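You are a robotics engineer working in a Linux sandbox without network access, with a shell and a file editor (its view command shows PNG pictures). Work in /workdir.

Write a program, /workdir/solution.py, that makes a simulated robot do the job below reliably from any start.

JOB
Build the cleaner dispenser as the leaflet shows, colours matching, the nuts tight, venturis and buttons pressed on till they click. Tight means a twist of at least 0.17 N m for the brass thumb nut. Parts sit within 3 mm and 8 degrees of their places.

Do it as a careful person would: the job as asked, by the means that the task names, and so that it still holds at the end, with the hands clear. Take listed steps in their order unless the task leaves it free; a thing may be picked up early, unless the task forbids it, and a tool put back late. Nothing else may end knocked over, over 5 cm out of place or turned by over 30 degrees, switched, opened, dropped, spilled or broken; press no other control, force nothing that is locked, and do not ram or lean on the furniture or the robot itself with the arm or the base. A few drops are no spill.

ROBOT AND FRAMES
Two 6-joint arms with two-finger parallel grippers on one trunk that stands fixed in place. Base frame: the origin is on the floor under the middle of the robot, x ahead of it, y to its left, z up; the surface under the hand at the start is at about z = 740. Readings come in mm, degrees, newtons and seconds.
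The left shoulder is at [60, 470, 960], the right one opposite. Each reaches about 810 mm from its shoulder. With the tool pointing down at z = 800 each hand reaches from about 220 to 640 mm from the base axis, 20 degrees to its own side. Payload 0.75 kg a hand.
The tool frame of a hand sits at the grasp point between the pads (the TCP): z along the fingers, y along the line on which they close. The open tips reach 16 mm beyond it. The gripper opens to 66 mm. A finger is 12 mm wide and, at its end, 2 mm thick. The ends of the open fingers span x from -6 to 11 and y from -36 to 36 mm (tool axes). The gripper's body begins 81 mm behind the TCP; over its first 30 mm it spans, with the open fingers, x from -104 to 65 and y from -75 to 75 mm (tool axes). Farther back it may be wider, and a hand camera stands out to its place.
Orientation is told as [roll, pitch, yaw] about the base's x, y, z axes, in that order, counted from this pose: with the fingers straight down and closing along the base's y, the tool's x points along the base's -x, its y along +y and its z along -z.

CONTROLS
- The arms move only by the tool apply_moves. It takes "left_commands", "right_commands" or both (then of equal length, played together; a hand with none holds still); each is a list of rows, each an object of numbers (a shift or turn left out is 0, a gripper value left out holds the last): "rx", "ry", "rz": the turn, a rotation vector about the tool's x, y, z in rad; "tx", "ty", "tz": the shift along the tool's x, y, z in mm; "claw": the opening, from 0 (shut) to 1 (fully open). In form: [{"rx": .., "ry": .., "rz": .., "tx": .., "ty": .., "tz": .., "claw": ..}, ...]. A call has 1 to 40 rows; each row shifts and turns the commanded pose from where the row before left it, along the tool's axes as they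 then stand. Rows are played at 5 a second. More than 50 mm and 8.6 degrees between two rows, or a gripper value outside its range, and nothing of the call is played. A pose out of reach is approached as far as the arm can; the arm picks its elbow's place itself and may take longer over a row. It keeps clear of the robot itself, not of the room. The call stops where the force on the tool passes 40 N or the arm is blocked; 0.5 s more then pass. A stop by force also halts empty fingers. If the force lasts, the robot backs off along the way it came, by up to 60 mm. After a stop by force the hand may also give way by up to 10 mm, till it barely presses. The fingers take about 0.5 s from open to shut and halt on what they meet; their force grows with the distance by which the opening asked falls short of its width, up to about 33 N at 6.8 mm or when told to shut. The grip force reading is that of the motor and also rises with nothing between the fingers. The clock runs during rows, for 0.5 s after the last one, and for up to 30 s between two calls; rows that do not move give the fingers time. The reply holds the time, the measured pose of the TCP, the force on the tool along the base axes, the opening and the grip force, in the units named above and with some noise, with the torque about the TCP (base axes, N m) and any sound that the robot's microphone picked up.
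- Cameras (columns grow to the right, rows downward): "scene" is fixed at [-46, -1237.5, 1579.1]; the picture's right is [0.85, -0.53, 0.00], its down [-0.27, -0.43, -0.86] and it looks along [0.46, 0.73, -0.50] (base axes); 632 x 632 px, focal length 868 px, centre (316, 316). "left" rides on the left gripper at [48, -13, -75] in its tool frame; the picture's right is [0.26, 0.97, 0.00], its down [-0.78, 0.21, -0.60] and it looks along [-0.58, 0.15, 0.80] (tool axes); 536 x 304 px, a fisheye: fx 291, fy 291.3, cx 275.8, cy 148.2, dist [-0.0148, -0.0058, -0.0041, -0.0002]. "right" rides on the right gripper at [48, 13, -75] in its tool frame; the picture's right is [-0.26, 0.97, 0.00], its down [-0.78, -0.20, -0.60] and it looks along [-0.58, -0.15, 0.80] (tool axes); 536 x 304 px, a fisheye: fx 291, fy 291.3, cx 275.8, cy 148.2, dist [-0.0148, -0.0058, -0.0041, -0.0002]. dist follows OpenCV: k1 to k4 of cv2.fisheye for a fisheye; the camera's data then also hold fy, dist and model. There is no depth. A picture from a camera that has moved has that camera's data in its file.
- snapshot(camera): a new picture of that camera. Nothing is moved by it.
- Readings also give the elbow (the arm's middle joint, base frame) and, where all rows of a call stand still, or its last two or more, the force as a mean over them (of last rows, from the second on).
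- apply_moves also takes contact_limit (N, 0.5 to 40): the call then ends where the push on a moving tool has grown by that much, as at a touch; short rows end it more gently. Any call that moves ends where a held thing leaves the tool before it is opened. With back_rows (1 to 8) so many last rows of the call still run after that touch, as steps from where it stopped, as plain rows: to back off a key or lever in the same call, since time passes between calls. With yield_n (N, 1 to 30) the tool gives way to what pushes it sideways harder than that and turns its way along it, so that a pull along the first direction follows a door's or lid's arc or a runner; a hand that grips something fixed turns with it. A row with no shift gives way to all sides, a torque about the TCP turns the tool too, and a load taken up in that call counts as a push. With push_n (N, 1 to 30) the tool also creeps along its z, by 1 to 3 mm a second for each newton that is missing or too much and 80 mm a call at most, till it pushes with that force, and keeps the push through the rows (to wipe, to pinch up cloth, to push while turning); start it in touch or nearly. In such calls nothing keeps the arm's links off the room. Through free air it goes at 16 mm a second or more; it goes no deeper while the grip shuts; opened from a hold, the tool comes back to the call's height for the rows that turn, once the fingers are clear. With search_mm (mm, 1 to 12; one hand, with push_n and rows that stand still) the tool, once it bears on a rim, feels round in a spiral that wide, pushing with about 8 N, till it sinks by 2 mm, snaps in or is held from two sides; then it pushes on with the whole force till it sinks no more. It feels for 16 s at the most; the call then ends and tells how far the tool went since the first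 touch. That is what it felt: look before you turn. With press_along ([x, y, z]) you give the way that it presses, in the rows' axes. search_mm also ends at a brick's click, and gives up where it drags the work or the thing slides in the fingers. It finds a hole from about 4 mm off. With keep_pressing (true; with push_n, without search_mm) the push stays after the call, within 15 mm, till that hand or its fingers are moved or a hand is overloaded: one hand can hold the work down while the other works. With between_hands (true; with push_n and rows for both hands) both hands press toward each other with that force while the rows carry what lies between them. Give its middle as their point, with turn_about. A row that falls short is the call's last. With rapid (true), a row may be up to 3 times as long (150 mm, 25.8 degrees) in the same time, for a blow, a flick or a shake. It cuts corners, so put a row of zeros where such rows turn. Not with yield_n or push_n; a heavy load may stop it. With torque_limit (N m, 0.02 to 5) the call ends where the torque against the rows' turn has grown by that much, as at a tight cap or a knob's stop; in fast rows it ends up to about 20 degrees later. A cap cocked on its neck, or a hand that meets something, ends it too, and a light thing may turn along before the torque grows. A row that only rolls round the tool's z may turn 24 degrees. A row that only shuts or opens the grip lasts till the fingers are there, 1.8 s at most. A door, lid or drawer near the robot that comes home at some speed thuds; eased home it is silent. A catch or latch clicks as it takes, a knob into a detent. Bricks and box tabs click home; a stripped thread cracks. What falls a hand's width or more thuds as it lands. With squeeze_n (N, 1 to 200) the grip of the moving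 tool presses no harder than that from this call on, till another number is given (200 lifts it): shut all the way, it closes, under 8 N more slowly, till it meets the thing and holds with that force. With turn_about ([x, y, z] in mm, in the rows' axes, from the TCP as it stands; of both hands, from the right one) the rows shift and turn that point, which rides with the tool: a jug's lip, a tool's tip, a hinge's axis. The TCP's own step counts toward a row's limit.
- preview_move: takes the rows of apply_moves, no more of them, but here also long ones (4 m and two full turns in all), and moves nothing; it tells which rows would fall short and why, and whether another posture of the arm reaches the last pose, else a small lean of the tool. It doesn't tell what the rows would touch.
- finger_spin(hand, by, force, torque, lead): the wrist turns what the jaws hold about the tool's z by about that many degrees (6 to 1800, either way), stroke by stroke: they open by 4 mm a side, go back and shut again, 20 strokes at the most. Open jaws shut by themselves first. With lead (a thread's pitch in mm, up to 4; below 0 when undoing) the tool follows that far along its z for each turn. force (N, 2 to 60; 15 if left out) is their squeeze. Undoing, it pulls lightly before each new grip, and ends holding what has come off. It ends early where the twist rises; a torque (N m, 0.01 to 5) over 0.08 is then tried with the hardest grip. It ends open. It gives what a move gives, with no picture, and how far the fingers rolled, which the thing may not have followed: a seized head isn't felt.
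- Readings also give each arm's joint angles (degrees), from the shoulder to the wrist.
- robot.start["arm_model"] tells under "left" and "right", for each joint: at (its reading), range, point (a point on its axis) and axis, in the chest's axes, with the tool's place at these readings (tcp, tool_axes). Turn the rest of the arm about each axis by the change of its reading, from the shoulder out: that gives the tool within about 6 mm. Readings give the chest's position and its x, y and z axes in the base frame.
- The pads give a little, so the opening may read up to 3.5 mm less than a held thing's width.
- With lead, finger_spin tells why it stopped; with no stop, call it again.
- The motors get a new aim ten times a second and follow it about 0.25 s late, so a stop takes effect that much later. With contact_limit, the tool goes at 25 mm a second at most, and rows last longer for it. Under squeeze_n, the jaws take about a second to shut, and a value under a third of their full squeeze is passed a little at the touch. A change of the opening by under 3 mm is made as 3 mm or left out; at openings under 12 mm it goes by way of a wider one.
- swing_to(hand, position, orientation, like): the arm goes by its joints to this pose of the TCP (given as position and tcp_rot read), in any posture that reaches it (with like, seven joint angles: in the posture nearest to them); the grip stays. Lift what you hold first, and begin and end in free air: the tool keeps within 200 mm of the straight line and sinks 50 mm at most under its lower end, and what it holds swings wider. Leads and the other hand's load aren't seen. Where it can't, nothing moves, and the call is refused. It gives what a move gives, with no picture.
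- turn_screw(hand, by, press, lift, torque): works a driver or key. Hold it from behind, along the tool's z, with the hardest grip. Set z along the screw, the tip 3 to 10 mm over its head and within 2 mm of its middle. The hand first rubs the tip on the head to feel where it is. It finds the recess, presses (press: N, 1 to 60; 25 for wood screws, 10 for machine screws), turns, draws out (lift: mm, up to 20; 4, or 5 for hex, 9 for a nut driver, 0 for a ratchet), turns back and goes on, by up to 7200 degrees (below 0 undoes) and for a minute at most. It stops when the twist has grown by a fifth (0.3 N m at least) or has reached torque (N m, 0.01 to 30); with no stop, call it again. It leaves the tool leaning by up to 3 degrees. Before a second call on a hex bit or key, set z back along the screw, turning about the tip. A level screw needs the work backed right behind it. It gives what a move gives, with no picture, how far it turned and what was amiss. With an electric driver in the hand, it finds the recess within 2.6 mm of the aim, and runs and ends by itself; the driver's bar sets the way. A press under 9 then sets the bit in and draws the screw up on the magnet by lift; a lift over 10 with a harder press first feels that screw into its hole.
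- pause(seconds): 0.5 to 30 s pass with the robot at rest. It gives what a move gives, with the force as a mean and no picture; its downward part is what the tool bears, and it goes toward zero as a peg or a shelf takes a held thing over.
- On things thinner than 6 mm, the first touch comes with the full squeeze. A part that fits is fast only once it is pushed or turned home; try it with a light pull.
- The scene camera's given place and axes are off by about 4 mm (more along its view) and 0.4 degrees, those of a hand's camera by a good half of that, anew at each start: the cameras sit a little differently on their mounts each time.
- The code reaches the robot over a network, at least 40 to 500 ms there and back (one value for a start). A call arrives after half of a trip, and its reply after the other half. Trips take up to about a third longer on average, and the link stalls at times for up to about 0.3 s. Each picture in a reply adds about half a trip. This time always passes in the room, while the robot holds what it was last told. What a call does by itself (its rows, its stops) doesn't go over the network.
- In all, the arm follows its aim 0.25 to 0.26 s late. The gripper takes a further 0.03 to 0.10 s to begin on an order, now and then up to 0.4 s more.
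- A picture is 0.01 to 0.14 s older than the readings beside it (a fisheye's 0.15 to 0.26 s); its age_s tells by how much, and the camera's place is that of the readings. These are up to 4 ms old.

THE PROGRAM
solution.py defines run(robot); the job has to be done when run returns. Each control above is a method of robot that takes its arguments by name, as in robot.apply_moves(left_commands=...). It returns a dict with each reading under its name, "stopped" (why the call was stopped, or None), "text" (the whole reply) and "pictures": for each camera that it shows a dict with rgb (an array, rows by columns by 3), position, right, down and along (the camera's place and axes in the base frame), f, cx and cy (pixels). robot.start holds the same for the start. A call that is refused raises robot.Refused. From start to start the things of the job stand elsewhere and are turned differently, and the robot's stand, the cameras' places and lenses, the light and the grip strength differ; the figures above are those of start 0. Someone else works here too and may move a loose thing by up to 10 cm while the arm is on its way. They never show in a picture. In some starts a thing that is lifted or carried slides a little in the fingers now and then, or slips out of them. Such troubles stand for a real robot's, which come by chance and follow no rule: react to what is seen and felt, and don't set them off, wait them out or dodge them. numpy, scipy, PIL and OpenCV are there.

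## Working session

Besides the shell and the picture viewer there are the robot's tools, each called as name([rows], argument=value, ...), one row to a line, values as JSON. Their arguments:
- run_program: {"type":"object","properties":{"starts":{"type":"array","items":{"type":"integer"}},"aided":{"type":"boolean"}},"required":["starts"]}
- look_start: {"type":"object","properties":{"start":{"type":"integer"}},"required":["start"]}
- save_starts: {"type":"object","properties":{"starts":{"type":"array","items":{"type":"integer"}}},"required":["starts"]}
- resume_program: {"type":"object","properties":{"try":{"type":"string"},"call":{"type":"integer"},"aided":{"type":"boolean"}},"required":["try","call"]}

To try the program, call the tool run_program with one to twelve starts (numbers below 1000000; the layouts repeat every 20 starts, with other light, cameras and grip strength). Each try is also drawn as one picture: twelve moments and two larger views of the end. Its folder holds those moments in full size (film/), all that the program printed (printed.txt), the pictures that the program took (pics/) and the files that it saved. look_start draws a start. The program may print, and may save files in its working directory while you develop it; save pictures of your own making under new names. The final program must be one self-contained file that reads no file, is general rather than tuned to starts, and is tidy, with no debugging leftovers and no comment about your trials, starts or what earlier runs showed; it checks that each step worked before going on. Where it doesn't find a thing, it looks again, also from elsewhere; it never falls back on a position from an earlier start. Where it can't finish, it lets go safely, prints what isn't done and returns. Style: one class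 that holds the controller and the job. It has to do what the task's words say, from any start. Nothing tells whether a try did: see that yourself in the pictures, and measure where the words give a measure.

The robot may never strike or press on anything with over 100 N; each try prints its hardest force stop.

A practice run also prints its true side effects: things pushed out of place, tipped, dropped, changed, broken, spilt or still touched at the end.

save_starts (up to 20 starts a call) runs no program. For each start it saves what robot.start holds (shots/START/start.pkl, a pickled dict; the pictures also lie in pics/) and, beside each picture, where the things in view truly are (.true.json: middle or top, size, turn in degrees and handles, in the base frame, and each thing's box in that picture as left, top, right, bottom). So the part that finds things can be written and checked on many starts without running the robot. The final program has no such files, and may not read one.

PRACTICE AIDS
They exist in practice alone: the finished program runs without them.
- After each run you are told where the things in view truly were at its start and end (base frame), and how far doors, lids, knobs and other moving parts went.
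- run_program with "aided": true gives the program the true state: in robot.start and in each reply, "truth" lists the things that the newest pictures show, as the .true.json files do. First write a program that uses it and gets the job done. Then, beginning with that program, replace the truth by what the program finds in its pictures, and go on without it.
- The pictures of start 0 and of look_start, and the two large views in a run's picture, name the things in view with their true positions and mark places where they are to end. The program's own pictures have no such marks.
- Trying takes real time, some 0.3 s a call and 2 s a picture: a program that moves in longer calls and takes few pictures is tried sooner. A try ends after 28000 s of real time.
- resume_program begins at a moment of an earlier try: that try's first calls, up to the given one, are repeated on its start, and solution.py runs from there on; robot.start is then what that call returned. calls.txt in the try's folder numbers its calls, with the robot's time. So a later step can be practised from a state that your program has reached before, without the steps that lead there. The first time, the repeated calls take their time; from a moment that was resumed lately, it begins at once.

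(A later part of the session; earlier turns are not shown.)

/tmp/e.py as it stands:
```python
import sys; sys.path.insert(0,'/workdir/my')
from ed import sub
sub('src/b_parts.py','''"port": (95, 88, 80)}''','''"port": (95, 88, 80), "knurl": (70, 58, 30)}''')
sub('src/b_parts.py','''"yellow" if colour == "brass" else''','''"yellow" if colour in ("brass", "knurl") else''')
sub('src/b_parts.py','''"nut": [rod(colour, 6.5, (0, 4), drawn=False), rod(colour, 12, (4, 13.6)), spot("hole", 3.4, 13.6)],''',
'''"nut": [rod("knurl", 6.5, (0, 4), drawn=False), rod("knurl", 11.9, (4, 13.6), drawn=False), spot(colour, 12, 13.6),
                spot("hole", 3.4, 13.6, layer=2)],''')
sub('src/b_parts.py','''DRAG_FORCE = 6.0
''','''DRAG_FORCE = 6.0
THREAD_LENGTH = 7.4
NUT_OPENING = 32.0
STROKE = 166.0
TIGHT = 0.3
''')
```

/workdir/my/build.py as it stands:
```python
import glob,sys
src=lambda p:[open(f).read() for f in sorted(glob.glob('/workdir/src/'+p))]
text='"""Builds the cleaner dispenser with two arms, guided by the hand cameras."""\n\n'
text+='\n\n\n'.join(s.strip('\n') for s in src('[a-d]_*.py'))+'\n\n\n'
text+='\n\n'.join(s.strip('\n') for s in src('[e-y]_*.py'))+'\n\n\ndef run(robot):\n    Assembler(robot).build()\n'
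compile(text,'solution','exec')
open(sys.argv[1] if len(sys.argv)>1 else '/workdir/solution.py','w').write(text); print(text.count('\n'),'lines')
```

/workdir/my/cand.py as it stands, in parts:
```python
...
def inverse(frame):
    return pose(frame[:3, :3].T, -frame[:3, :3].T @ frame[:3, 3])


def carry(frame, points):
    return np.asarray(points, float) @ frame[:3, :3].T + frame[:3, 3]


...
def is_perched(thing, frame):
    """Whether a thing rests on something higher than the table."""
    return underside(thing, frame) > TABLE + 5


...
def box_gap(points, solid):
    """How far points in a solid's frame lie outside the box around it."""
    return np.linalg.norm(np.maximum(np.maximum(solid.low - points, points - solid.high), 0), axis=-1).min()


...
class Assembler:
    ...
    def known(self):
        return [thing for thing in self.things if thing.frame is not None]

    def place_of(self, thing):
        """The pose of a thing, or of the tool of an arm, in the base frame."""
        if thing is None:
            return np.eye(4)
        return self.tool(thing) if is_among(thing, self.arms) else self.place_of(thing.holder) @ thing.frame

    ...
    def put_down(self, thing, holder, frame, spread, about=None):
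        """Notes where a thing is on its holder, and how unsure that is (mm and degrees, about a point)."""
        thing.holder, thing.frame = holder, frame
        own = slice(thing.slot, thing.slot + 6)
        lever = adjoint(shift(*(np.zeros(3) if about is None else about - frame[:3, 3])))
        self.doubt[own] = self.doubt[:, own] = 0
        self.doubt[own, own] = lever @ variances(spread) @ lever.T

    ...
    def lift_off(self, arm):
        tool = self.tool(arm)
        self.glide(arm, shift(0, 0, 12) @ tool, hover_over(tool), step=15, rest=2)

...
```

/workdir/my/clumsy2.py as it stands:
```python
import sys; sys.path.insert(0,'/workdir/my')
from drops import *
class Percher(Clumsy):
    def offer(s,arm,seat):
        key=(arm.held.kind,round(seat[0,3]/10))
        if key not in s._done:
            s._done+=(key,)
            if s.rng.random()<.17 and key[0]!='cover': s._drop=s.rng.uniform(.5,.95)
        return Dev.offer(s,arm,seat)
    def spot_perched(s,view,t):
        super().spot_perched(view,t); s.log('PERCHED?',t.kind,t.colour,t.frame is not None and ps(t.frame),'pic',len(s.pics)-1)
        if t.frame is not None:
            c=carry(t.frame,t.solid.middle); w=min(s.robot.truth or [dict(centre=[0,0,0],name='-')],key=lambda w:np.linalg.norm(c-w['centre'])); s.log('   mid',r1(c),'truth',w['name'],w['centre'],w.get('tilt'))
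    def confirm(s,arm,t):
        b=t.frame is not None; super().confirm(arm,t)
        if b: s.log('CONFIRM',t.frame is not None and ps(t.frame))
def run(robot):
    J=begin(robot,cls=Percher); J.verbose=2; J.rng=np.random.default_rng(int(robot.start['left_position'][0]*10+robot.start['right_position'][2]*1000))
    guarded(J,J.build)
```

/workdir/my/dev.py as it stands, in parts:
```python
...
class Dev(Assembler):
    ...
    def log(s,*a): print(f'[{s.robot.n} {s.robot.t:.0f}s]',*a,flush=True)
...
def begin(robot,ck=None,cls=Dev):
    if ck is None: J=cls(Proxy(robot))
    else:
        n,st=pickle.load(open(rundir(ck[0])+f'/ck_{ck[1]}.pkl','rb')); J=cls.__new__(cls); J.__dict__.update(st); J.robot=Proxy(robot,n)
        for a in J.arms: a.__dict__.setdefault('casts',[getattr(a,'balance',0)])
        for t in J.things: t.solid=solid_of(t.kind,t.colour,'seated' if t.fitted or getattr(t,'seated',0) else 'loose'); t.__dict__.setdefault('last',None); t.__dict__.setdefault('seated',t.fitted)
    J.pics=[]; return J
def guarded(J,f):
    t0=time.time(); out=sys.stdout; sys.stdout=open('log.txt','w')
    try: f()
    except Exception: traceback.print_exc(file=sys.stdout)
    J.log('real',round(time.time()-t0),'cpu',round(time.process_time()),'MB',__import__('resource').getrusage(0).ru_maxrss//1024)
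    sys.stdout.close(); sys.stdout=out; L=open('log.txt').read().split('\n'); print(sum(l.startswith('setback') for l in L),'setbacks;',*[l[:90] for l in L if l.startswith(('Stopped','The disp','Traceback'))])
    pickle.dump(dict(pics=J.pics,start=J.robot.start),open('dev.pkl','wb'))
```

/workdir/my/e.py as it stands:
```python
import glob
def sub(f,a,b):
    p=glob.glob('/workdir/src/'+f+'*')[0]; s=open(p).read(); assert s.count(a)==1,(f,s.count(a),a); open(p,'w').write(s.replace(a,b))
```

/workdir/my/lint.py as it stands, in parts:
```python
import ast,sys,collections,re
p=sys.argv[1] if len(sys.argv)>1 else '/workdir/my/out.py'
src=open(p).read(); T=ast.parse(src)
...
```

```bash
cd /workdir/my; awk 'length>120' cand.py; cat > ed2.py <<'EOF'
from e import sub
sub('f_sense','''        middle, others = carry(frame, thing.solid.middle), [other for other in self.known() if other is not thing]
        gaps = [np.linalg.norm(carry(self.place_of(other), other.solid.middle) - middle)
                for other in others if other.kind == thing.kind]
        borne = not is_perched(thing, frame) or any(
            box_gap(carry(inverse(frame) @ self.place_of(other), other.solid.skin), thing.solid) < 8 for other in others)
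        return borne and min(gaps, default=np.inf) > 15
''','''        others = [(other, inverse(frame) @ self.place_of(other)) for other in self.known() if other is not thing]
        touching = (box_gap(carry(place, other.solid.skin), thing.solid) < 8 for other, place in others)
        doubles = (np.linalg.norm(carry(place, other.solid.middle) - thing.solid.middle) < 15
                   for other, place in others if other.kind == thing.kind)
        return (not is_perched(thing, frame) or any(touching)) and not any(doubles)
''')
EOF
python3 ed2.py; cd ..; python3 my/build.py my/cand.py && python3 my/lint.py my/cand.py | tail -2
cat > my/sticky.py <<'EOF'
import sys; sys.path.insert(0,'/workdir/my')
from drops import *
class Sticky(Clumsy):
    chance=0; _stuck=()
    def let_go(s,arm,holder,frame,spread):
        k=arm.held.kind
        if holder is s.chassis and k in('cover','nut','piston') and k not in s._stuck:
            s._stuck+=(k,); s.log('STUCK',k)
            thing,arm.held=arm.held,None
            s.put_down(thing,holder,frame,spread,carry(frame,thing.solid.middle)); s.lift_off(arm)
        else: super().let_go(arm,holder,frame,spread)
def run(robot):
    J=begin(robot,cls=Sticky); J.verbose=2
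    guarded(J,J.build)
EOF
cp my/sticky.py solution.py
```

```text
            box_gap(carry(inverse(frame) @ self.place_of(other), other.solid.skin), thing.solid) < 8 for other in others)
2239 lines
undefined []
lines 2240 >120 0 >130 0 max 120
```

run_program(starts=[408,403], aided=true)

```text
start 408: the program ran to its end; ended at 1785 s after 1117 calls; force stops 0; side effects: none; picture: runs/071_start408/film.png
truly, at the start (base frame, mm): dispenser chassis middle [563.0, -21.0, 771.0], turned -105.0 degrees; red piston middle [495.0, 185.0, 770.0], turned 128.0 degrees; yellow metering tip middle [682.0, 243.0, 758.0], turned 55.0 degrees; return spring middle [403.0, -150.0, 751.0], turned 104.0 degrees; blue piston middle [456.0, 311.0, 770.0], turned 75.0 degrees; purple metering tip middle [728.0, 308.0, 758.0], turned 55.0 degrees; return spring middle [472.0, -247.0, 751.0], turned 65.0 degrees; green piston middle [592.0, 191.0, 770.0], turned 125.0 degrees; orange metering tip middle [705.0, 275.0, 758.0], turned 55.0 degrees; return spring middle [386.0, -346.0, 751.0], turned 121.0 degrees; valve cover middle [659.0, -361.0, 747.0], turned -92.0 degrees; venturi middle [378.0, 159.0, 756.0], turned -92.0 degrees; red push button middle [513.0, -401.0, 749.0], turned 115.0 degrees; venturi middle [500.0, 233.0, 756.0], turned -90.0 degrees; blue push button middle [537.0, -219.0, 749.0], turned 61.0 degrees; venturi middle [554.0, 369.0, 756.0], turned -76.0 degrees
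truly, at the end (base frame, mm): dispenser chassis middle [300.0, -9.0, 771.0], turned -91.0 degrees; red piston middle [346.0, 50.0, 790.0], turned 92.0 degrees; yellow metering tip middle [289.0, 50.0, 785.0], turned 24.0 degrees; return spring middle [344.0, -86.0, 797.0], turned 118.0 degrees; blue piston middle [345.0, -18.0, 790.0], turned 42.0 degrees; purple metering tip middle [289.0, -17.0, 785.0], turned -4.0 degrees; return spring middle [345.0, 50.0, 797.0], turned 94.0 degrees; green piston middle [344.0, -86.0, 790.0], turned 94.0 degrees; orange metering tip middle [288.0, -85.0, 785.0], turned -6.0 degrees; return spring middle [344.0, -18.0, 797.0], turned 165.0 degrees; valve cover middle [346.0, -18.0, 778.0], turned -91.0 degrees; venturi middle [282.0, -17.0, 764.0], turned -91.0 degrees; red push button middle [346.0, 50.0, 817.0], turned 159.0 degrees; venturi middle [281.0, -85.0, 764.0], turned -91.0 degrees; blue push button middle [345.0, -18.0, 817.0], turned 91.0 degrees; venturi middle [283.0, 51.0, 764.0], turned -91.0 degrees
3 setbacks; The dispenser is built.

start 403: the program ran to its end; ended at 1930 s after 981 calls; force stops 0; side effects: none; picture: runs/071_start403/film.png
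truly, at the start (base frame, mm): dispenser chassis middle [559.0, -23.0, 771.0], turned -70.0 degrees; red piston middle [657.0, 205.0, 770.0], turned 93.0 degrees; yellow metering tip middle [664.0, 255.0, 758.0], turned 85.0 degrees; return spring middle [328.0, -165.0, 751.0], turned 70.0 degrees; blue piston middle [581.0, 347.0, 770.0], turned 62.0 degrees; purple metering tip middle [671.0, 335.0, 758.0], turned 85.0 degrees; return spring middle [440.0, -266.0, 751.0], turned 118.0 degrees; green piston middle [597.0, 188.0, 770.0], turned 109.0 degrees; orange metering tip middle [667.0, 295.0, 758.0], turned 85.0 degrees; return spring middle [389.0, -317.0, 751.0], turned 100.0 degrees; valve cover middle [684.0, -375.0, 747.0], turned -78.0 degrees; venturi middle [359.0, 124.0, 756.0], turned -83.0 degrees; red push button middle [593.0, -397.0, 749.0], turned 84.0 degrees; venturi middle [358.0, 209.0, 756.0], turned -114.0 degrees; blue push button middle [537.0, -251.0, 749.0], turned 96.0 degrees; venturi middle [515.0, 208.0, 756.0], turned -97.0 degrees
truly, at the end (base frame, mm): dispenser chassis middle [295.0, -4.0, 771.0], turned -92.0 degrees; red piston middle [348.0, 35.0, 785.0], turned 13.0 degrees; yellow metering tip middle [287.0, 57.0, 785.0], turned 23.0 degrees; return spring middle [366.0, -227.0, 751.0], turned 70.0 degrees; blue piston middle [340.0, -14.0, 790.0], turned 16.0 degrees; purple metering tip middle [284.0, -11.0, 785.0], turned 22.0 degrees; return spring middle [440.0, -266.0, 751.0], turned 118.0 degrees; green piston middle [337.0, -82.0, 790.0], turned 77.0 degrees; orange metering tip middle [281.0, -80.0, 785.0], turned 22.0 degrees; return spring middle [389.0, -317.0, 751.0], turned 100.0 degrees; valve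 cover middle [457.0, -61.0, 747.0], turned 90.0 degrees; venturi middle [274.0, -79.0, 764.0], turned -91.0 degrees; red push button middle [546.0, -423.0, 749.0], turned 69.0 degrees; venturi middle [280.0, 57.0, 764.0], turned -92.0 degrees; blue push button middle [537.0, -251.0, 749.0], turned 96.0 degrees; venturi middle [277.0, -11.0, 764.0], turned -92.0 degrees
9 setbacks; Stopped: the cover does not go down. Not done: black cover, brass nut, brass nut, wire spr
```

```bash
cd /workdir; cp my/solution_062.py solution.py; grep -v "settle miss" runs/071_start403/log.txt | sed -n '/install_piston_red/,$p' | cut -c1-150 | head -90
```

```text
[364 597s] STEP install_piston_red_-68.0
[364 597s] pick left piston red [654.1, 207.8, 740.0, 0.0, 0.0] tilt 20 w 9.6 cost 3.6
[368 606s]   see 58 piston red (0.71, 73, 0.2) d(tool) [0.5, -0.1, -0.1]
[372 611s]   held 8.8 pt [4.3, 0.0, 11.9]
[376 619s]   see 59 piston red (0.53, 62, 1.3) d(tool) [-0.6, 0.1, -0.3]
[376 619s]   see 59 chassis steel (0.69, 360, 0.5) d(tool) [-0.1, 0.2, 0.0]
[385 629s]   leaving [0.7, 1.0, 0.5, 0.1, -0.2, -0.1]
[387 631s] STUCK piston
[389 634s]   see 60 chassis steel (0.69, 347, 0.5) d(tool) [0.1, 0.2, 0.1]
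[389 634s]   left piston red [0.0, 0.0, 0.0, 0.0, 0.0, 0.0]
[389 634s] CK install_piston_red_-68.0 pic 61
[389 634s] STEP install_piston_blue_0.0
[389 634s] pick left piston blue [575.9, 349.8, 740.0, -0.0, 0.0] tilt 0 w 9.6 cost 0.0
[393 642s]   see 61 piston blue (0.59, 66, 0.8) d(tool) [0.7, -0.5, -0.4]
[397 647s]   held 8.8 pt [4.1, 0.0, 11.9]
[401 655s]   see 62 piston blue (0.5, 40, 0.7) d(tool) [-0.1, -0.2, -0.3]
[401 655s]   see 62 chassis steel (0.67, 241, 0.7) d(tool) [0.3, 0.1, -0.3]
[416 671s]   leaving [0.5, 0.3, 0.7, 0.1, 0.0, 0.1]
[421 678s]   see 63 chassis steel (0.68, 236, 0.1) d(tool) [-0.1, 0.1, 0.0]
[421 678s]   left piston blue [0.0, 0.0, 0.0, 0.0, 0.0, 0.0]
[421 678s] CK install_piston_blue_0.0 pic 64
[421 678s] STEP install_piston_green_68.0
[421 678s] pick left piston green [593.4, 190.2, 740.0, -0.0, 0.0] tilt 12 w 9.6 cost 1.3
[425 685s]   see 64 piston green (0.65, 74, 0.4) d(tool) [0.5, -0.2, -0.3]
[429 691s]   held 8.4 pt [3.7, 0.0, 12.5]
[433 698s]   see 65 piston green (0.5, 51, 0.6) d(tool) [-0.0, -0.2, 0.0]
[433 698s]   see 65 chassis steel (0.77, 104, 0.7) d(tool) [0.3, 0.2, 0.2]
[442 708s]   leaving [0.7, 0.9, 0.4, 0.2, -0.1, -0.1]
[447 714s]   see 66 chassis steel (0.64, 96, 1.0) d(tool) [-0.4, 0.2, 0.1]
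[447 714s]   left piston green [0.0, 0.0, 0.0, 0.0, 0.0, 0.0]
[447 714s] CK install_piston_green_68.0 pic 67
[447 714s] STEP install_cover_black_0.0
[447 714s]   lose cover black [684.4, -372.2, 740.1, 102.1, 0.0] pic 66
[447 714s] seek cover black [684.4, -372.2, 740.1]
[450 725s]   see 67 chassis steel None d(tool) [0.0, 0.0, 0.0]
[450 725s]   see 67 cover black (0.82, 241, 0.1) d(tool) [4.7, -1.8, -2.0]
[450 725s] pick right nut brass [585.0, -271.4, 740.0, 0.0, 0.0] tilt 0 w 24.0 cost 1.6
[454 732s]   see 68 nut brass (0.81, 40, 0.1) d(tool) [0.4, 0.2, -0.1]
[458 738s]   held 23.8 pt [3.4, 0.0, 12.3]
[458 738s] set_down [545.0, -180.0, 740.0, -90.0, 0.0]
[462 744s]   see 69 nut brass (0.63, 36, 0.2) d(tool) [0.1, 0.1, -0.4]
[470 753s]   see 70 nut brass (0.81, 40, 0.3) d(tool) [0.3, 0.1, -0.3]
[470 753s]   lies [545.9, -180.2, 740.0, 14.9, 0.0]
[470 753s] pick right button red [592.7, -395.5, 739.9, 0.0, 0.0] tilt 0 w 30.7 cost 0.1
[474 760s]   see 71 button red (0.77, 62, 0.1) d(tool) [0.3, 0.3, -0.0]
[478 766s]   held 29.7 pt [3.9, 0.0, 11.4]
[478 766s] set_down [545.0, -420.0, 739.5, -90.0, 0.0]
[482 771s]   see 72 button red (0.69, 56, 0.6) d(tool) [0.2, 0.1, 0.3]
[490 781s]   see 73 button red (0.8, 64, 0.0) d(tool) [0.1, 0.0, 0.0]
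[490 781s]   lies [545.4, -420.5, 740.0, -14.9, 0.0]
[490 781s] pick right nut brass [598.5, -347.1, 740.0, 0.0, 0.0] tilt 0 w 24.0 cost 1.6
[494 788s]   see 74 nut brass (0.8, 41, 0.2) d(tool) [0.4, 0.2, -0.2]
[498 794s]   held 23.4 pt [3.2, 0.0, 12.1]
[498 794s] set_down [470.0, -375.0, 740.0, -90.0, 0.0]
[502 799s]   see 75 nut brass (0.63, 34, 0.1) d(tool) [-0.0, 0.0, 0.2]
[510 809s]   see 76 nut brass (0.8, 41, 0.2) d(tool) [0.3, -0.2, -0.2]
[510 809s]   lies [470.3, -375.3, 740.0, 0.1, 0.0]
[510 809s] rake cover [683.9, -371.6, 740.0, 102.3, 0.0] [-53.3, -11.6, -0.0]
[514 816s]   see 77 cover black (0.87, 111, 0.2) d(tool) [-0.2, -0.2, -0.1]
[519 827s]   lose cover black [630.7, -383.3, 740.0, 102.3, 0.0] pic 77
[519 827s] seek cover black [630.7, -383.3, 740.0]
[521 831s]   see 78 chassis steel None d(tool) [0.0, 0.0, 0.0]
[521 831s]   see 78 cover black (0.82, 225, 0.1) d(tool) [5.3, 0.9, -1.9]
[521 831s] pick right cover black [633.0, -383.0, 740.0, 102.4, 0.0] tilt 0 w 52 cost 6.6
[525 839s]   see 79 cover black (0.68, 165, 0.4) d(tool) [0.2, -0.3, -0.3]
[529 845s]   held 51.4 pt [3.8, 0.0, 11.7]
[533 855s]   see 80 cover black (0.82, 252, 1.1) d(tool) [-0.2, 0.0, -0.1]
[533 855s]   see 80 chassis steel (0.6, 121, 0.7) d(tool) [-0.2, 0.1, 0.3]
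[550 890s]     feel_in [-0.8, 1.1, 12.9, 0.2, 0.2, 0.0] -> [0.4, -0.9, 13.2, 0.9, 1.2, -0.2]
[555 911s]     feel_in [-1.2, 0.1, 11.9, -0.0, 0.4, -0.3] -> [-1.3, 0.7, 11.8, 1.7, 1.0, -0.7]
[560 932s]     feel_in [-1.7, 0.2, 11.3, -0.1, 0.3, -0.4] -> [-0.6, 0.8, 10.6, 1.8, 2.1, -0.4]
[565 954s]     feel_in [-1.9, 1.2, 10.6, 0.5, 0.4, -0.3] -> [-2.2, 0.7, 9.7, 2.0, 1.5, -1.0]
setback: the cover does not go down
[565 954s] RECOVER [('left', 65.5, None), ('right', 51.4, 'cover')] pic 81
[567 957s] set_down [455.0, -60.0, 740.0, -90.0, 0.0]
[571 963s]   see 81 cover black (0.81, 208, 0.0) d(tool) [1.0, 0.0, -3.2]
[579 973s]   see 82 cover black (0.82, 204, 4.0) d(tool) [0.2, -0.3, -1.1]
[579 973s]   lies [455.3, -59.3, 740.1, -90.1, 0.0]
[579 973s]   lose cover black [455.3, -59.3, 740.1, -90.1, 0.0] pic 82
[579 973s] seek cover black [455.3, -59.3, 740.1]
[581 978s]   see 83 chassis steel (0.59, 100, 0.6) d(tool) [-0.1, -0.2, 0.1]
[581 978s]   see 83 cover black (0.83, 231, 2.6) d(tool) [0.6, -0.2, -0.8]
[581 978s] pick right cover black [455.4, -59.0, 740.1, 89.9, 0.0] tilt 0 w 52 cost 4.3
[585 985s]   see 84 cover black (0.84, 201, 1.5) d(tool) [0.4, 0.3, -0.6]
[589 991s]   held 51.4 pt [3.5, 0.0, 12.4]
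[593 997s]   see 85 cover black (0.82, 251, 0.3) d(tool) [-0.4, 0.0, -0.1]
[593 997s]   see 85 chassis steel (0.59, 132, 1.0) d(tool) [-0.2, -0.2, 0.4]
[605 1027s]     feel_in [-1.8, 1.1, 17.8, 0.3, 0.5, 0.0] -> [0.3, -0.3, 11.8, 1.2, 2.4, 0.1]
[610 1048s]     feel_in [-0.9, 1.0, 11.8, 0.3, 0.4, 0.2] -> [-0.1, 0.3, 10.9, 1.9, 1.5, -0.9]
[615 1069s]     feel_in [-1.3, 0.5, 10.9, 0.2, 0.4, -0.3] -> [-0.7, -0.0, 10.0, 2.6, 2.4, -0.6]
```

```bash
cd /workdir; grep -n "STUCK\|setback" runs/071_start408/log.txt; cp my/clumsy2.py solution.py
```

```text
236:[383 606s] STUCK piston
333:[536 851s] STUCK cover
337:setback: the cover has come up with the fingers
382:[607 952s] STUCK nut
386:setback: the nut has come up with the fingers
457:setback: stopped in row 6 (right hand): the held thing left the tool; the commanded pose is now the measured one
```

run_program(starts=[402,409,404,406,400,403], aided=true)

```text
start 402: the program ran to its end; ended at 2378 s after 1136 calls; force stops 0; side effects: none; picture: runs/072_start402/film.png
truly, at the start (base frame, mm): dispenser chassis middle [536.0, -5.0, 771.0], turned -82.0 degrees; red piston middle [642.0, 192.0, 770.0], turned 104.0 degrees; yellow metering tip middle [713.0, 230.0, 758.0], turned 102.0 degrees; return spring middle [527.0, -314.0, 751.0], turned 80.0 degrees; blue piston middle [537.0, 278.0, 770.0], turned 98.0 degrees; purple metering tip middle [696.0, 308.0, 758.0], turned 102.0 degrees; return spring middle [539.0, -191.0, 751.0], turned 102.0 degrees; green piston middle [536.0, 180.0, 770.0], turned 72.0 degrees; orange metering tip middle [705.0, 269.0, 758.0], turned 102.0 degrees; return spring middle [381.0, -267.0, 751.0], turned 109.0 degrees; valve cover middle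 [666.0, -344.0, 747.0], turned -93.0 degrees; venturi middle [421.0, 204.0, 756.0], turned -74.0 degrees; red push button middle [526.0, -405.0, 749.0], turned 90.0 degrees; venturi middle [373.0, 147.0, 756.0], turned -101.0 degrees; blue push button middle [600.0, -231.0, 749.0], turned 84.0 degrees; venturi middle [401.0, 294.0, 756.0], turned -111.0 degrees
truly, at the end (base frame, mm): dispenser chassis middle [293.0, -5.0, 771.0], turned -90.0 degrees; red piston middle [642.0, 192.0, 770.0], turned 104.0 degrees; yellow metering tip middle [713.0, 230.0, 758.0], turned 102.0 degrees; return spring middle [527.0, -314.0, 751.0], turned 80.0 degrees; blue piston middle [537.0, 278.0, 770.0], turned 98.0 degrees; purple metering tip middle [696.0, 308.0, 758.0], turned 102.0 degrees; return spring middle [539.0, -191.0, 751.0], turned 102.0 degrees; green piston middle [536.0, 180.0, 770.0], turned 72.0 degrees; orange metering tip middle [705.0, 269.0, 758.0], turned 102.0 degrees; return spring middle [381.0, -267.0, 751.0], turned 109.0 degrees; valve cover middle [666.0, -344.0, 747.0], turned -93.0 degrees; venturi middle [276.0, 55.0, 764.0], turned -90.0 degrees; red push button middle [526.0, -405.0, 749.0], turned 90.0 degrees; venturi middle [275.0, -13.0, 764.0], turned -90.0 degrees; blue push button middle [600.0, -231.0, 749.0], turned 84.0 degrees; venturi middle [294.0, 160.0, 759.0], turned -109.0 degrees
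9 setbacks; Stopped: the venturi is not where it was. Not done: white venturi, yellow tip, purple tip,

start 409: the program ran to its end; ended at 864 s after 440 calls; force stops 0; side effects: none; picture: runs/072_start409/film.png
truly, at the start (base frame, mm): dispenser chassis middle [568.0, -96.0, 771.0], turned -73.0 degrees; red piston middle [564.0, 173.0, 770.0], turned 95.0 degrees; yellow metering tip middle [646.0, 155.0, 758.0], turned 85.0 degrees; return spring middle [327.0, -268.0, 751.0], turned 123.0 degrees; blue piston middle [515.0, 143.0, 770.0], turned 70.0 degrees; purple metering tip middle [653.0, 234.0, 758.0], turned 85.0 degrees; return spring middle [412.0, -360.0, 751.0], turned 55.0 degrees; green piston middle [570.0, 106.0, 770.0], turned 94.0 degrees; orange metering tip middle [650.0, 194.0, 758.0], turned 85.0 degrees; return spring middle [459.0, -480.0, 751.0], turned 102.0 degrees; valve cover middle [704.0, -457.0, 747.0], turned -92.0 degrees; venturi middle [382.0, 6.0, 756.0], turned -112.0 degrees; red push button middle [596.0, -447.0, 749.0], turned 85.0 degrees; venturi middle [378.0, 72.0, 756.0], turned -88.0 degrees; blue push button middle [502.0, -293.0, 749.0], turned 69.0 degrees; venturi middle [480.0, 201.0, 756.0], turned -110.0 degrees
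truly, at the end (base frame, mm): dispenser chassis middle [288.0, -4.0, 771.0], turned -91.0 degrees; red piston middle [564.0, 173.0, 770.0], turned 95.0 degrees; yellow metering tip middle [387.0, 7.0, 748.0], turned -24.0 degrees; return spring middle [327.0, -268.0, 751.0], turned 123.0 degrees; blue piston middle [515.0, 143.0, 770.0], turned 70.0 degrees; purple metering tip middle [653.0, 234.0, 758.0], turned 85.0 degrees; return spring middle [412.0, -360.0, 751.0], turned 55.0 degrees; green piston middle [570.0, 106.0, 770.0], turned 94.0 degrees; orange metering tip middle [650.0, 194.0, 758.0], turned 85.0 degrees; return spring middle [459.0, -480.0, 751.0], turned 102.0 degrees; valve cover middle [704.0, -457.0, 747.0], turned -92.0 degrees; venturi middle [272.0, 57.0, 764.0], turned -91.0 degrees; red push button middle [596.0, -447.0, 749.0], turned 85.0 degrees; venturi middle [270.0, -11.0, 764.0], turned -91.0 degrees; blue push button middle [502.0, -293.0, 749.0], turned 69.0 degrees; venturi middle [269.0, -79.0, 764.0], turned -90.0 degrees
10 setbacks; Stopped: no way to move the tip. Not done: yellow tip, purple tip, orange tip, red piston,

start 404: the program ran to its end; ended at 2375 s after 1190 calls; force stops 0; side effects: none; picture: runs/072_start404/film.png
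truly, at the start (base frame, mm): dispenser chassis middle [520.0, -13.0, 771.0], turned -81.0 degrees; red piston middle [558.0, 241.0, 770.0], turned 121.0 degrees; yellow metering tip middle [705.0, 256.0, 758.0], turned 99.0 degrees; return spring middle [463.0, -244.0, 751.0], turned 70.0 degrees; blue piston middle [611.0, 349.0, 770.0], turned 93.0 degrees; purple metering tip middle [693.0, 335.0, 758.0], turned 99.0 degrees; return spring middle [376.0, -225.0, 751.0], turned 54.0 degrees; green piston middle [618.0, 216.0, 770.0], turned 65.0 degrees; orange metering tip middle [699.0, 296.0, 758.0], turned 99.0 degrees; return spring middle [384.0, -339.0, 751.0], turned 129.0 degrees; valve cover middle [693.0, -371.0, 747.0], turned -82.0 degrees; venturi middle [359.0, 134.0, 756.0], turned -51.0 degrees; red push button middle [510.0, -384.0, 749.0], turned 101.0 degrees; venturi middle [462.0, 236.0, 756.0], turned -111.0 degrees; blue push button middle [597.0, -285.0, 749.0], turned 76.0 degrees; venturi middle [503.0, 306.0, 756.0], turned -84.0 degrees
truly, at the end (base frame, mm): dispenser chassis middle [293.0, -10.0, 771.0], turned -90.0 degrees; yellow metering tip middle [282.0, 50.0, 785.0], turned 55.0 degrees; purple metering tip middle [282.0, -18.0, 785.0], turned 40.0 degrees; orange metering tip middle [282.0, -86.0, 785.0], turned 40.0 degrees; valve cover middle [338.0, -18.0, 778.0], turned -90.0 degrees; venturi middle [275.0, -86.0, 764.0], turned -89.0 degrees; red push button middle [338.0, 50.0, 817.0], turned 147.0 degrees; venturi middle [275.0, 50.0, 764.0], turned -90.0 degrees; blue push button middle [338.0, -18.0, 817.0], turned 121.0 degrees; venturi middle [275.0, -18.0, 764.0], turned -90.0 degrees; green push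 button middle [338.0, -86.0, 817.0], turned 118.0 degrees; brass thumb nut middle [337.0, 92.0, 793.0], turned 92.0 degrees; brass thumb nut middle [338.0, -128.0, 793.0], turned -128.0 degrees; tip holder middle [699.0, 297.0, 747.0], turned -80.0 degrees
3 setbacks; The dispenser is built.

start 406: the program ran to its end; ended at 939 s after 565 calls; force stops 0; side effects: none; picture: runs/072_start406/film.png
truly, at the start (base frame, mm): dispenser chassis middle [544.0, -44.0, 771.0], turned -85.0 degrees; red piston middle [520.0, 175.0, 770.0], turned 81.0 degrees; yellow metering tip middle [670.0, 199.0, 758.0], turned 85.0 degrees; return spring middle [479.0, -269.0, 751.0], turned 83.0 degrees; blue piston middle [615.0, 355.0, 770.0], turned 112.0 degrees; purple metering tip middle [676.0, 279.0, 758.0], turned 85.0 degrees; return spring middle [430.0, -248.0, 751.0], turned 82.0 degrees; green piston middle [657.0, 138.0, 770.0], turned 88.0 degrees; orange metering tip middle [673.0, 239.0, 758.0], turned 85.0 degrees; return spring middle [379.0, -248.0, 751.0], turned 120.0 degrees; valve cover middle [667.0, -353.0, 747.0], turned -85.0 degrees; venturi middle [405.0, 175.0, 756.0], turned -58.0 degrees; red push button middle [527.0, -363.0, 749.0], turned 93.0 degrees; venturi middle [461.0, 239.0, 756.0], turned -92.0 degrees; blue push button middle [565.0, -251.0, 749.0], turned 96.0 degrees; venturi middle [449.0, 338.0, 756.0], turned -69.0 degrees
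truly, at the end (base frame, mm): dispenser chassis middle [283.0, -4.0, 771.0], turned -91.0 degrees; red piston middle [329.0, 55.0, 790.0], turned 50.0 degrees; yellow metering tip middle [273.0, 56.0, 785.0], turned 41.0 degrees; return spring middle [479.0, -269.0, 751.0], turned 83.0 degrees; blue piston middle [328.0, -13.0, 790.0], turned 66.0 degrees; purple metering tip middle [271.0, -12.0, 785.0], turned 40.0 degrees; return spring middle [430.0, -248.0, 751.0], turned 82.0 degrees; green piston middle [327.0, -81.0, 790.0], turned 57.0 degrees; orange metering tip middle [270.0, -80.0, 785.0], turned 25.0 degrees; return spring middle [379.0, -248.0, 751.0], turned 120.0 degrees; valve cover middle [328.0, -12.0, 778.0], turned -91.0 degrees; venturi middle [264.0, -80.0, 764.0], turned -90.0 degrees; red push button middle [527.0, -363.0, 749.0], turned 93.0 degrees; venturi middle [267.0, 56.0, 764.0], turned -91.0 degrees; blue push button middle [509.0, -325.0, 749.0], turned 95.0 degrees; venturi middle [265.0, -12.0, 764.0], turned -91.0 degrees
9 setbacks; Stopped: out of reach. Not done: brass nut, brass nut, wire spring, wire spring, wire spri

start 400: the program ran to its end; ended at 2153 s after 1227 calls; force stops 0; side effects: none; picture: runs/072_start400/film.png
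truly, at the start (base frame, mm): dispenser chassis middle [560.0, -93.0, 771.0], turned -79.0 degrees; red piston middle [632.0, 95.0, 770.0], turned 80.0 degrees; yellow metering tip middle [676.0, 148.0, 758.0], turned 89.0 degrees; return spring middle [371.0, -312.0, 751.0], turned 88.0 degrees; blue piston middle [520.0, 115.0, 770.0], turned 84.0 degrees; purple metering tip middle [678.0, 228.0, 758.0], turned 89.0 degrees; return spring middle [528.0, -299.0, 751.0], turned 90.0 degrees; green piston middle [581.0, 111.0, 770.0], turned 85.0 degrees; orange metering tip middle [677.0, 188.0, 758.0], turned 89.0 degrees; return spring middle [370.0, -356.0, 751.0], turned 64.0 degrees; valve cover middle [679.0, -482.0, 747.0], turned -86.0 degrees; venturi middle [391.0, 62.0, 756.0], turned -94.0 degrees; red push button middle [415.0, -413.0, 749.0], turned 101.0 degrees; venturi middle [437.0, 118.0, 756.0], turned -96.0 degrees; blue push button middle [481.0, -299.0, 749.0], turned 74.0 degrees; venturi middle [475.0, 206.0, 756.0], turned -55.0 degrees
truly, at the end (base frame, mm): dispenser chassis middle [293.0, -8.0, 771.0], turned -93.0 degrees; red piston middle [341.0, 51.0, 790.0], turned 48.0 degrees; yellow metering tip middle [285.0, 53.0, 785.0], turned 22.0 degrees; return spring middle [340.0, 51.0, 797.0], turned 116.0 degrees; blue piston middle [337.0, -17.0, 790.0], turned 66.0 degrees; purple metering tip middle [281.0, -15.0, 785.0], turned 42.0 degrees; orange metering tip middle [278.0, -83.0, 785.0], turned 25.0 degrees; return spring middle [338.0, -17.0, 797.0], turned 106.0 degrees; valve cover middle [337.0, -17.0, 778.0], turned 87.0 degrees; venturi middle [278.0, 53.0, 764.0], turned -93.0 degrees; red push button middle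 [341.0, 51.0, 817.0], turned 143.0 degrees; venturi middle [272.0, -83.0, 764.0], turned -93.0 degrees; blue push button middle [337.0, -17.0, 817.0], turned 117.0 degrees; venturi middle [275.0, -15.0, 764.0], turned -93.0 degrees; green push button middle [334.0, -85.0, 817.0], turned 163.0 degrees; brass thumb nut middle [343.0, 92.0, 793.0], turned 118.0 degrees
5 setbacks; The dispenser is built.

start 403: the program ran to its end; ended at 658 s after 382 calls; force stops 0; side effects: none; picture: runs/072_start403/film.png
truly, at the start (base frame, mm): dispenser chassis middle [559.0, -23.0, 771.0], turned -70.0 degrees; red piston middle [657.0, 205.0, 770.0], turned 93.0 degrees; yellow metering tip middle [664.0, 255.0, 758.0], turned 85.0 degrees; return spring middle [328.0, -165.0, 751.0], turned 70.0 degrees; blue piston middle [581.0, 347.0, 770.0], turned 62.0 degrees; purple metering tip middle [671.0, 335.0, 758.0], turned 85.0 degrees; return spring middle [440.0, -266.0, 751.0], turned 118.0 degrees; green piston middle [597.0, 188.0, 770.0], turned 109.0 degrees; orange metering tip middle [667.0, 295.0, 758.0], turned 85.0 degrees; return spring middle [389.0, -317.0, 751.0], turned 100.0 degrees; valve cover middle [684.0, -375.0, 747.0], turned -78.0 degrees; venturi middle [359.0, 124.0, 756.0], turned -83.0 degrees; red push button middle [593.0, -397.0, 749.0], turned 84.0 degrees; venturi middle [358.0, 209.0, 756.0], turned -114.0 degrees; blue push button middle [537.0, -251.0, 749.0], turned 96.0 degrees; venturi middle [515.0, 208.0, 756.0], turned -97.0 degrees
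truly, at the end (base frame, mm): dispenser chassis middle [298.0, -5.0, 771.0], turned -92.0 degrees; red piston middle [657.0, 205.0, 770.0], turned 93.0 degrees; yellow metering tip middle [290.0, 55.0, 785.0], turned 39.0 degrees; return spring middle [364.0, -228.0, 751.0], turned 70.0 degrees; blue piston middle [581.0, 347.0, 770.0], turned 62.0 degrees; purple metering tip middle [395.0, 22.0, 756.0], turned 51.0 degrees; return spring middle [440.0, -266.0, 751.0], turned 118.0 degrees; green piston middle [597.0, 188.0, 770.0], turned 109.0 degrees; orange metering tip middle [667.0, 295.0, 758.0], turned 85.0 degrees; return spring middle [389.0, -317.0, 751.0], turned 100.0 degrees; valve cover middle [684.0, -375.0, 747.0], turned -78.0 degrees; venturi middle [278.0, -81.0, 764.0], turned -91.0 degrees; red push button middle [593.0, -397.0, 749.0], turned 84.0 degrees; venturi middle [283.0, 55.0, 764.0], turned -92.0 degrees; blue push button middle [537.0, -251.0, 749.0], turned 96.0 degrees; venturi middle [280.0, -13.0, 764.0], turned -91.0 degrees
8 setbacks; Stopped: the tip is not where it was. Not done: purple tip, orange tip, red piston, blue p
```

```bash
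cd /workdir; cp my/solution_062.py solution.py; for s in 402 409 406 403; do echo "=== $s"; grep -n "DROP\|setback\|Stopped" runs/072_start$s/log.txt | cut -c1-170; done
```

```text
=== 402
87:[137 255s] DROP venturi white 12/19 [278.1, 53.5, 851.3]
88:setback: the held thing left the tool
154:setback: the venturi is not where it was
204:setback: the venturi is not where it was
242:setback: the venturi is not where it was
282:setback: a venturi is not to be found
323:setback: a venturi is not to be found
401:setback: the venturi is not where it was
445:setback: a venturi is not to be found
522:setback: the venturi is not where it was
524:Stopped: the venturi is not where it was. Not done: white venturi, yellow tip, purple tip, orange tip, red piston, blue piston, green piston, black cover, brass nut, 
=== 409
41:setback: the venturi is not where it was
116:[197 349s] DROP venturi white 16/19 [275.7, 58.5, 811.7]
117:setback: the held thing left the tool
266:[389 654s] DROP tip yellow 14/22 [332.3, 72.2, 856.9]
267:setback: the held thing left the tool
284:setback: no way to move the tip
296:setback: no way to move the tip
308:setback: no way to move the tip
320:setback: no way to move the tip
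332:setback: no way to move the tip
344:setback: no way to move the tip
356:setback: no way to move the tip
358:Stopped: no way to move the tip. Not done: yellow tip, purple tip, orange tip, red piston, blue piston, green piston, black cover, brass nut, brass nut, wire spring, 
=== 406
276:setback: the button is not where it was
333:[507 797s] DROP nut brass 27/30 [334.5, 98.2, 855.7]
334:setback: the held thing left the tool
343:setback: out of reach
351:setback: the fingers did not close on the nut
364:setback: out of reach
371:setback: the nut is not where it was
383:setback: out of reach
389:setback: the nut is not where it was
401:setback: out of reach
403:Stopped: out of reach. Not done: brass nut, brass nut, wire spring, wire spring, wire spring, red button, blue button, green button
=== 403
190:[303 509s] DROP tip purple 18/24 [323.0, 25.7, 828.3]
191:setback: the held thing left the tool
211:setback: the tip is not where it was
226:setback: the tip is not where it was
241:setback: the tip is not where it was
256:setback: the tip is not where it was
271:setback: the tip is not where it was
286:setback: the tip is not where it was
301:setback: the tip is not where it was
303:Stopped: the tip is not where it was. Not done: purple tip, orange tip, red piston, blue piston, green piston, black cover, brass nut, brass nut, wire spring, wire sp
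```

```bash
cd /workdir; grep -v "settle miss\|see .* chassis" runs/072_start402/log.txt | sed -n '/DROP/,$p' | cut -c1-150 | sed -n '1,200p' | awk '/install_venturi_white_68/{f=1} f' | head -90
```

```text
[208 355s] STEP install_venturi_white_68.0
[208 355s] make_handy venturi [296.9, 146.7, 750.2, 171.4, 89.8]
[208 355s] pick left venturi white [296.9, 146.7, 750.2, 171.4, 89.8] tilt -46 w 17 cost 23.2
[212 365s]   see 41 venturi white None d(tool) [0.0, 0.0, 0.0]
[212 365s]   lose venturi white [296.9, 146.7, 750.2, 171.4, 89.8] pic 41
[212 365s]   see 41 venturi white None d(tool) [0.0, 0.0, 0.0]
setback: the venturi is not where it was
[212 365s] RECOVER [('left', 29.8, None), ('right', 65.6, None)] pic 42
[214 368s] seek venturi white [296.9, 146.7, 750.2]
[216 373s]   see 42 venturi white None d(tool) [0.0, 0.0, 0.0]
[216 373s] PERCHED? venturi white False pic 42
[218 377s]   see 43 venturi white None d(tool) [0.0, 0.0, 0.0]
[218 377s] PERCHED? venturi white False pic 43
[220 381s]   see 44 venturi white None d(tool) [0.0, 0.0, 0.0]
[220 381s] PERCHED? venturi white False pic 44
[238 411s]   see 53 venturi white None d(tool) [0.0, 0.0, 0.0]
[244 423s]   see 56 venturi white None d(tool) [0.0, 0.0, 0.0]
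[246 426s]   see 57 venturi white None d(tool) [0.0, 0.0, 0.0]
[256 444s]   see 62 venturi white None d(tool) [0.0, 0.0, 0.0]
[256 444s]   surveyed to pic 63 missing ['venturi white']
[275 479s]   see 71 venturi white None d(tool) [0.0, 0.0, 0.0]
[293 514s]   surveyed to pic 81 missing ['venturi white']
[296 522s] PERCHED? venturi white False pic 81
[298 526s] PERCHED? venturi white False pic 82
[301 536s]   see 83 venturi white None d(tool) [0.0, 0.0, 0.0]
[301 536s] PERCHED? venturi white False pic 83
[303 540s]   see 84 venturi white None d(tool) [0.0, 0.0, 0.0]
[303 540s] PERCHED? venturi white False pic 84
[306 558s]   see 85 venturi white None d(tool) [0.0, 0.0, 0.0]
[306 558s] PERCHED? venturi white False pic 85
[308 562s] PERCHED? venturi white False pic 86
[311 580s]   see 87 venturi white (0.54, 12, 2.6) d(tool) [3.5, -3.0, -0.2]
[311 580s] FOUND venturi white [300.5, 170.8, 740.0, 74.7, 0.0] pic 87 truth ('venturi', [294.0, 160.0, 759.0], 37)
[311 580s]   lose venturi white [300.5, 170.8, 740.0, 74.7, 0.0] pic 87
[314 588s]   see 88 venturi white None d(tool) [0.0, 0.0, 0.0]
[314 588s] PERCHED? venturi white False pic 88
[316 592s]   see 89 venturi white (0.5, 41, 1.7) d(tool) [3.7, -0.3, -0.7]
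[316 592s] FOUND venturi white [296.5, 144.0, 750.0, 170.9, 89.9] pic 89 truth ('venturi', [294.0, 160.0, 759.0], 37)
[316 592s] make_handy venturi [296.5, 144.0, 750.0, 170.9, 89.9]
[316 592s] pick left venturi white [296.5, 144.0, 750.0, 170.9, 89.9] tilt -46 w 17 cost 23.6
[320 600s]   see 90 venturi white None d(tool) [0.0, 0.0, 0.0]
[320 600s]   lose venturi white [296.5, 144.0, 750.0, 170.9, 89.9] pic 90
[320 600s]   see 90 venturi white None d(tool) [0.0, 0.0, 0.0]
setback: the venturi is not where it was
[320 600s] RECOVER [('left', 29.8, None), ('right', 65.6, None)] pic 91
[322 604s] seek venturi white [296.5, 144.0, 750.0]
[324 609s]   see 91 venturi white None d(tool) [0.0, 0.0, 0.0]
[324 609s] PERCHED? venturi white False pic 91
[326 612s]   see 92 venturi white None d(tool) [0.0, 0.0, 0.0]
[326 612s] PERCHED? venturi white False pic 92
[328 616s]   see 93 venturi white None d(tool) [0.0, 0.0, 0.0]
[328 616s] PERCHED? venturi white False pic 93
[346 646s]   see 102 venturi white None d(tool) [0.0, 0.0, 0.0]
[352 658s]   see 105 venturi white None d(tool) [0.0, 0.0, 0.0]
[364 680s]   see 111 venturi white None d(tool) [0.0, 0.0, 0.0]
[364 680s]   surveyed to pic 112 missing ['venturi white']
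[383 714s]   see 120 venturi white None d(tool) [0.0, 0.0, 0.0]
[401 749s]   surveyed to pic 130 missing ['venturi white']
[404 758s] PERCHED? venturi white False pic 130
[406 762s] PERCHED? venturi white False pic 131
[409 771s]   see 132 venturi white (0.51, 30, 0.1) d(tool) [6.0, -1.1, -0.6]
[409 771s] FOUND venturi white [298.7, 165.4, 740.0, 72.0, 0.0] pic 132 truth ('venturi', [294.0, 160.0, 759.0], 37)
[409 771s]   lose venturi white [298.7, 165.4, 740.0, 72.0, 0.0] pic 132
[412 780s]   see 133 venturi white None d(tool) [0.0, 0.0, 0.0]
[412 780s] PERCHED? venturi white False pic 133
[414 784s]   see 134 venturi white (0.5, 39, 2.1) d(tool) [3.9, -0.5, -0.7]
[414 784s] FOUND venturi white [296.5, 144.2, 750.0, 165.7, 89.9] pic 134 truth ('venturi', [294.0, 160.0, 759.0], 37)
[414 784s] make_handy venturi [296.5, 144.2, 750.0, 165.7, 89.9]
[414 784s] pick left venturi white [296.5, 144.2, 750.0, 165.7, 89.9] tilt -46 w 17 cost 23.6
[418 792s]   see 135 venturi white None d(tool) [0.0, 0.0, 0.0]
[418 792s]   lose venturi white [296.5, 144.2, 750.0, 165.7, 89.9] pic 135
[418 792s]   see 135 venturi white None d(tool) [0.0, 0.0, 0.0]
setback: the venturi is not where it was
[418 792s] RECOVER [('left', 29.8, None), ('right', 65.6, None)] pic 136
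[420 796s] seek venturi white [296.5, 144.2, 750.0]
[422 801s]   see 136 venturi white None d(tool) [0.0, 0.0, 0.0]
[422 801s] PERCHED? venturi white False pic 136
[424 805s]   see 137 venturi white None d(tool) [0.0, 0.0, 0.0]
[424 805s] PERCHED? venturi white False pic 137
[426 809s]   see 138 venturi white None d(tool) [0.0, 0.0, 0.0]
[426 809s] PERCHED? venturi white False pic 138
[444 838s]   see 147 venturi white None d(tool) [0.0, 0.0, 0.0]
[450 850s]   see 150 venturi white None d(tool) [0.0, 0.0, 0.0]
[462 872s]   see 156 venturi white None d(tool) [0.0, 0.0, 0.0]
[462 872s]   surveyed to pic 157 missing ['venturi white']
[481 906s]   see 165 venturi white None d(tool) [0.0, 0.0, 0.0]
[499 941s]   surveyed to pic 175 missing ['venturi white']
[502 949s] PERCHED? venturi white False pic 175
[504 953s]   see 176 venturi white None d(tool) [0.0, 0.0, 0.0]
[504 953s] PERCHED? venturi white False pic 176
```

```bash
cd /workdir; f() { grep -v "settle miss\|see .* chassis" runs/072_start$1/log.txt | sed -n "$2" | cut -c1-$3; }; echo 409; sed -n '266,286p' runs/072_start409/log.txt | grep -v "settle miss\|see .* chassis" | cut -c1-140; echo 403;  sed -n '190,212p' runs/072_start403/log.txt | grep -v "settle miss\|see .* chassis" | cut -c1-140; echo 406; sed -n '333,372p' runs/072_start406/log.txt | grep -v "settle miss\|see .* chassis" | cut -c1-210
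```

```text
409
[389 654s] DROP tip yellow 14/22 [332.3, 72.2, 856.9]
setback: the held thing left the tool
[390 656s] RECOVER [('left', 0.0, 'tip'), ('right', 65.5, None)] pic 66
[391 657s]   lose tip yellow [331.4, 68.6, 823.9, -38.1, 3.2] pic 65
[391 657s] seek tip yellow [331.4, 68.6, 823.9]
[393 660s] PERCHED? tip yellow False pic 66
[395 664s] PERCHED? tip yellow False pic 67
[397 668s]   see 68 tip yellow (0.64, 15, 0.2) d(tool) [1.3, 0.4, -0.1]
[397 668s] FOUND tip yellow [380.9, -7.2, 747.3, 61.7, 89.8] pic 68 truth ('yellow metering tip', [387.0, 7.0, 748.0], 90)
[397 668s]   lose tip yellow [380.9, -7.2, 747.3, 61.7, 89.8] pic 68
[400 677s]   see 69 tip yellow (0.78, 17, 0.4) d(tool) [1.5, -0.8, -0.3]
[400 677s] FOUND tip yellow [380.2, -6.1, 747.4, -117.7, 90.1] pic 69 truth ('yellow metering tip', [387.0, 7.0, 748.0], 90)
[400 677s] make_handy tip [380.2, -6.1, 747.4, -117.7, 90.1]
[400 677s]   lose tip yellow [380.2, -6.1, 747.4, -117.7, 90.1] pic 69
setback: no way to move the tip
[400 677s] RECOVER [('left', 65.9, None), ('right', 65.5, None)] pic 70
[402 697s] seek tip yellow [380.2, -6.1, 747.4]
403
[303 509s] DROP tip purple 18/24 [323.0, 25.7, 828.3]
setback: the held thing left the tool
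[304 511s] RECOVER [('left', 0.0, 'tip'), ('right', 65.5, None)] pic 50
[305 512s]   lose tip purple [322.7, 23.8, 795.3, -40.5, 3.5] pic 49
[306 514s] seek tip purple [322.7, 23.8, 795.3]
[308 517s] PERCHED? tip purple False pic 50
[310 521s] PERCHED? tip purple False pic 51
[312 525s]   see 52 tip purple (0.63, 17, 0.1) d(tool) [-0.4, 0.3, 0.4]
[312 525s] FOUND tip purple [391.3, 26.4, 742.7, -0.0, 0.0] pic 52 truth ('purple metering tip', [395.0, 22.0, 756.0], 0)
[312 525s]   lose tip purple [391.3, 26.4, 742.7, -0.0, 0.0] pic 52
[314 529s]   see 53 tip purple (0.79, 26, 0.6) d(tool) [-1.2, 0.1, 1.3]
[314 529s] FOUND tip purple [390.7, 26.0, 742.1, -0.0, 0.0] pic 53 truth ('purple metering tip', [395.0, 22.0, 756.0], 0)
[314 529s] pick left tip purple [390.7, 26.0, 742.1, -0.0, 0.0] tilt 0 w 15 cost 3.4
[318 536s]   see 54 tip purple None d(tool) [0.0, 0.0, 0.0]
[318 536s]   lose tip purple [390.7, 26.0, 742.1, -0.0, 0.0] pic 54
[318 536s]   see 54 tip purple None d(tool) [0.0, 0.0, 0.0]
setback: the tip is not where it was
[318 536s] RECOVER [('left', 28.0, None), ('right', 65.5, None)] pic 55
406
[507 797s] DROP nut brass 27/30 [334.5, 98.2, 855.7]
setback: the held thing left the tool
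[508 799s] RECOVER [('left', 65.7, None), ('right', 0.0, 'nut')] pic 75
[509 800s]   lose nut brass [335.2, 98.1, 829.2, 43.9, 3.6] pic 74
[509 800s] seek nut brass [335.2, 98.1, 829.2]
[512 810s]   see 75 nut brass (0.81, 23, 0.0) d(tool) [0.1, 0.1, -0.3]
[512 810s] PERCHED? nut brass [231.3, 116.4, 769.2, 180.0, 179.2] pic 75
[512 810s]    mid [231.4, 116.4, 762.4] truth venturi [267.0, 56.0, 764.0] 0
[513 816s] apply_moves | None | left hand out of reach, approached as far as the arm can: row 11 (row 11: the arm would meet the robot's body; short by 4.0 mm and 0.0 degrees)
setback: out of reach
[513 816s] RECOVER [('left', 65.7, None), ('right', 65.7, None)] pic 76
[514 817s] make_handy nut [231.3, 116.4, 769.2, 180.0, 179.2]
[515 822s] pick right nut brass [231.3, 116.4, 769.2, 180.0, 179.2] tilt -147 w 24.0 cost 16.0
[519 830s]   see 76 nut brass (0.73, 26, 0.0) d(tool) [5.1, 4.1, -0.4]
[524 838s]   lose nut brass [232.7, 110.5, 766.6, -179.4, 178.4] pic 76
setback: the fingers did not close on the nut
[524 838s] RECOVER [('left', 65.7, None), ('right', 36.9, None)] pic 77
[526 840s] seek nut brass [232.7, 110.5, 766.6]
[529 851s]   see 77 nut brass None d(tool) [0.0, 0.0, 0.0]
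[529 851s] PERCHED? nut brass False pic 77
[531 858s] PERCHED? nut brass False pic 78
[533 862s]   see 79 nut brass (0.69, 27, 0.0) d(tool) [-2.5, -0.0, 4.5]
[533 862s] PERCHED? nut brass [222.8, 122.3, 765.0, 81.3, 178.8] pic 79
[533 862s]    mid [222.8, 122.2, 758.2] truth venturi [267.0, 56.0, 764.0] 0
[534 869s] apply_moves | None | left hand out of reach, approached as far as the arm can: row 15 (row 15: the arm would meet the robot's body; short by 6.0 mm and 0.0 degrees)
setback: out of reach
[534 869s] RECOVER [('left', 65.7, None), ('right', 66.1, None)] pic 80
[535 870s] make_handy nut [222.8, 122.3, 765.0, 81.3, 178.8]
[535 870s] pick left nut brass [222.8, 122.3, 765.0, 81.3, 178.8] tilt 156 w 24.0 cost 17.3
[539 879s]   see 80 nut brass None d(tool) [0.0, 0.0, 0.0]
[539 879s]   lose nut brass [222.8, 122.3, 765.0, 81.3, 178.8] pic 80
setback: the nut is not where it was
[539 879s] RECOVER [('left', 36.9, None), ('right', 66.1, None)] pic 81
```

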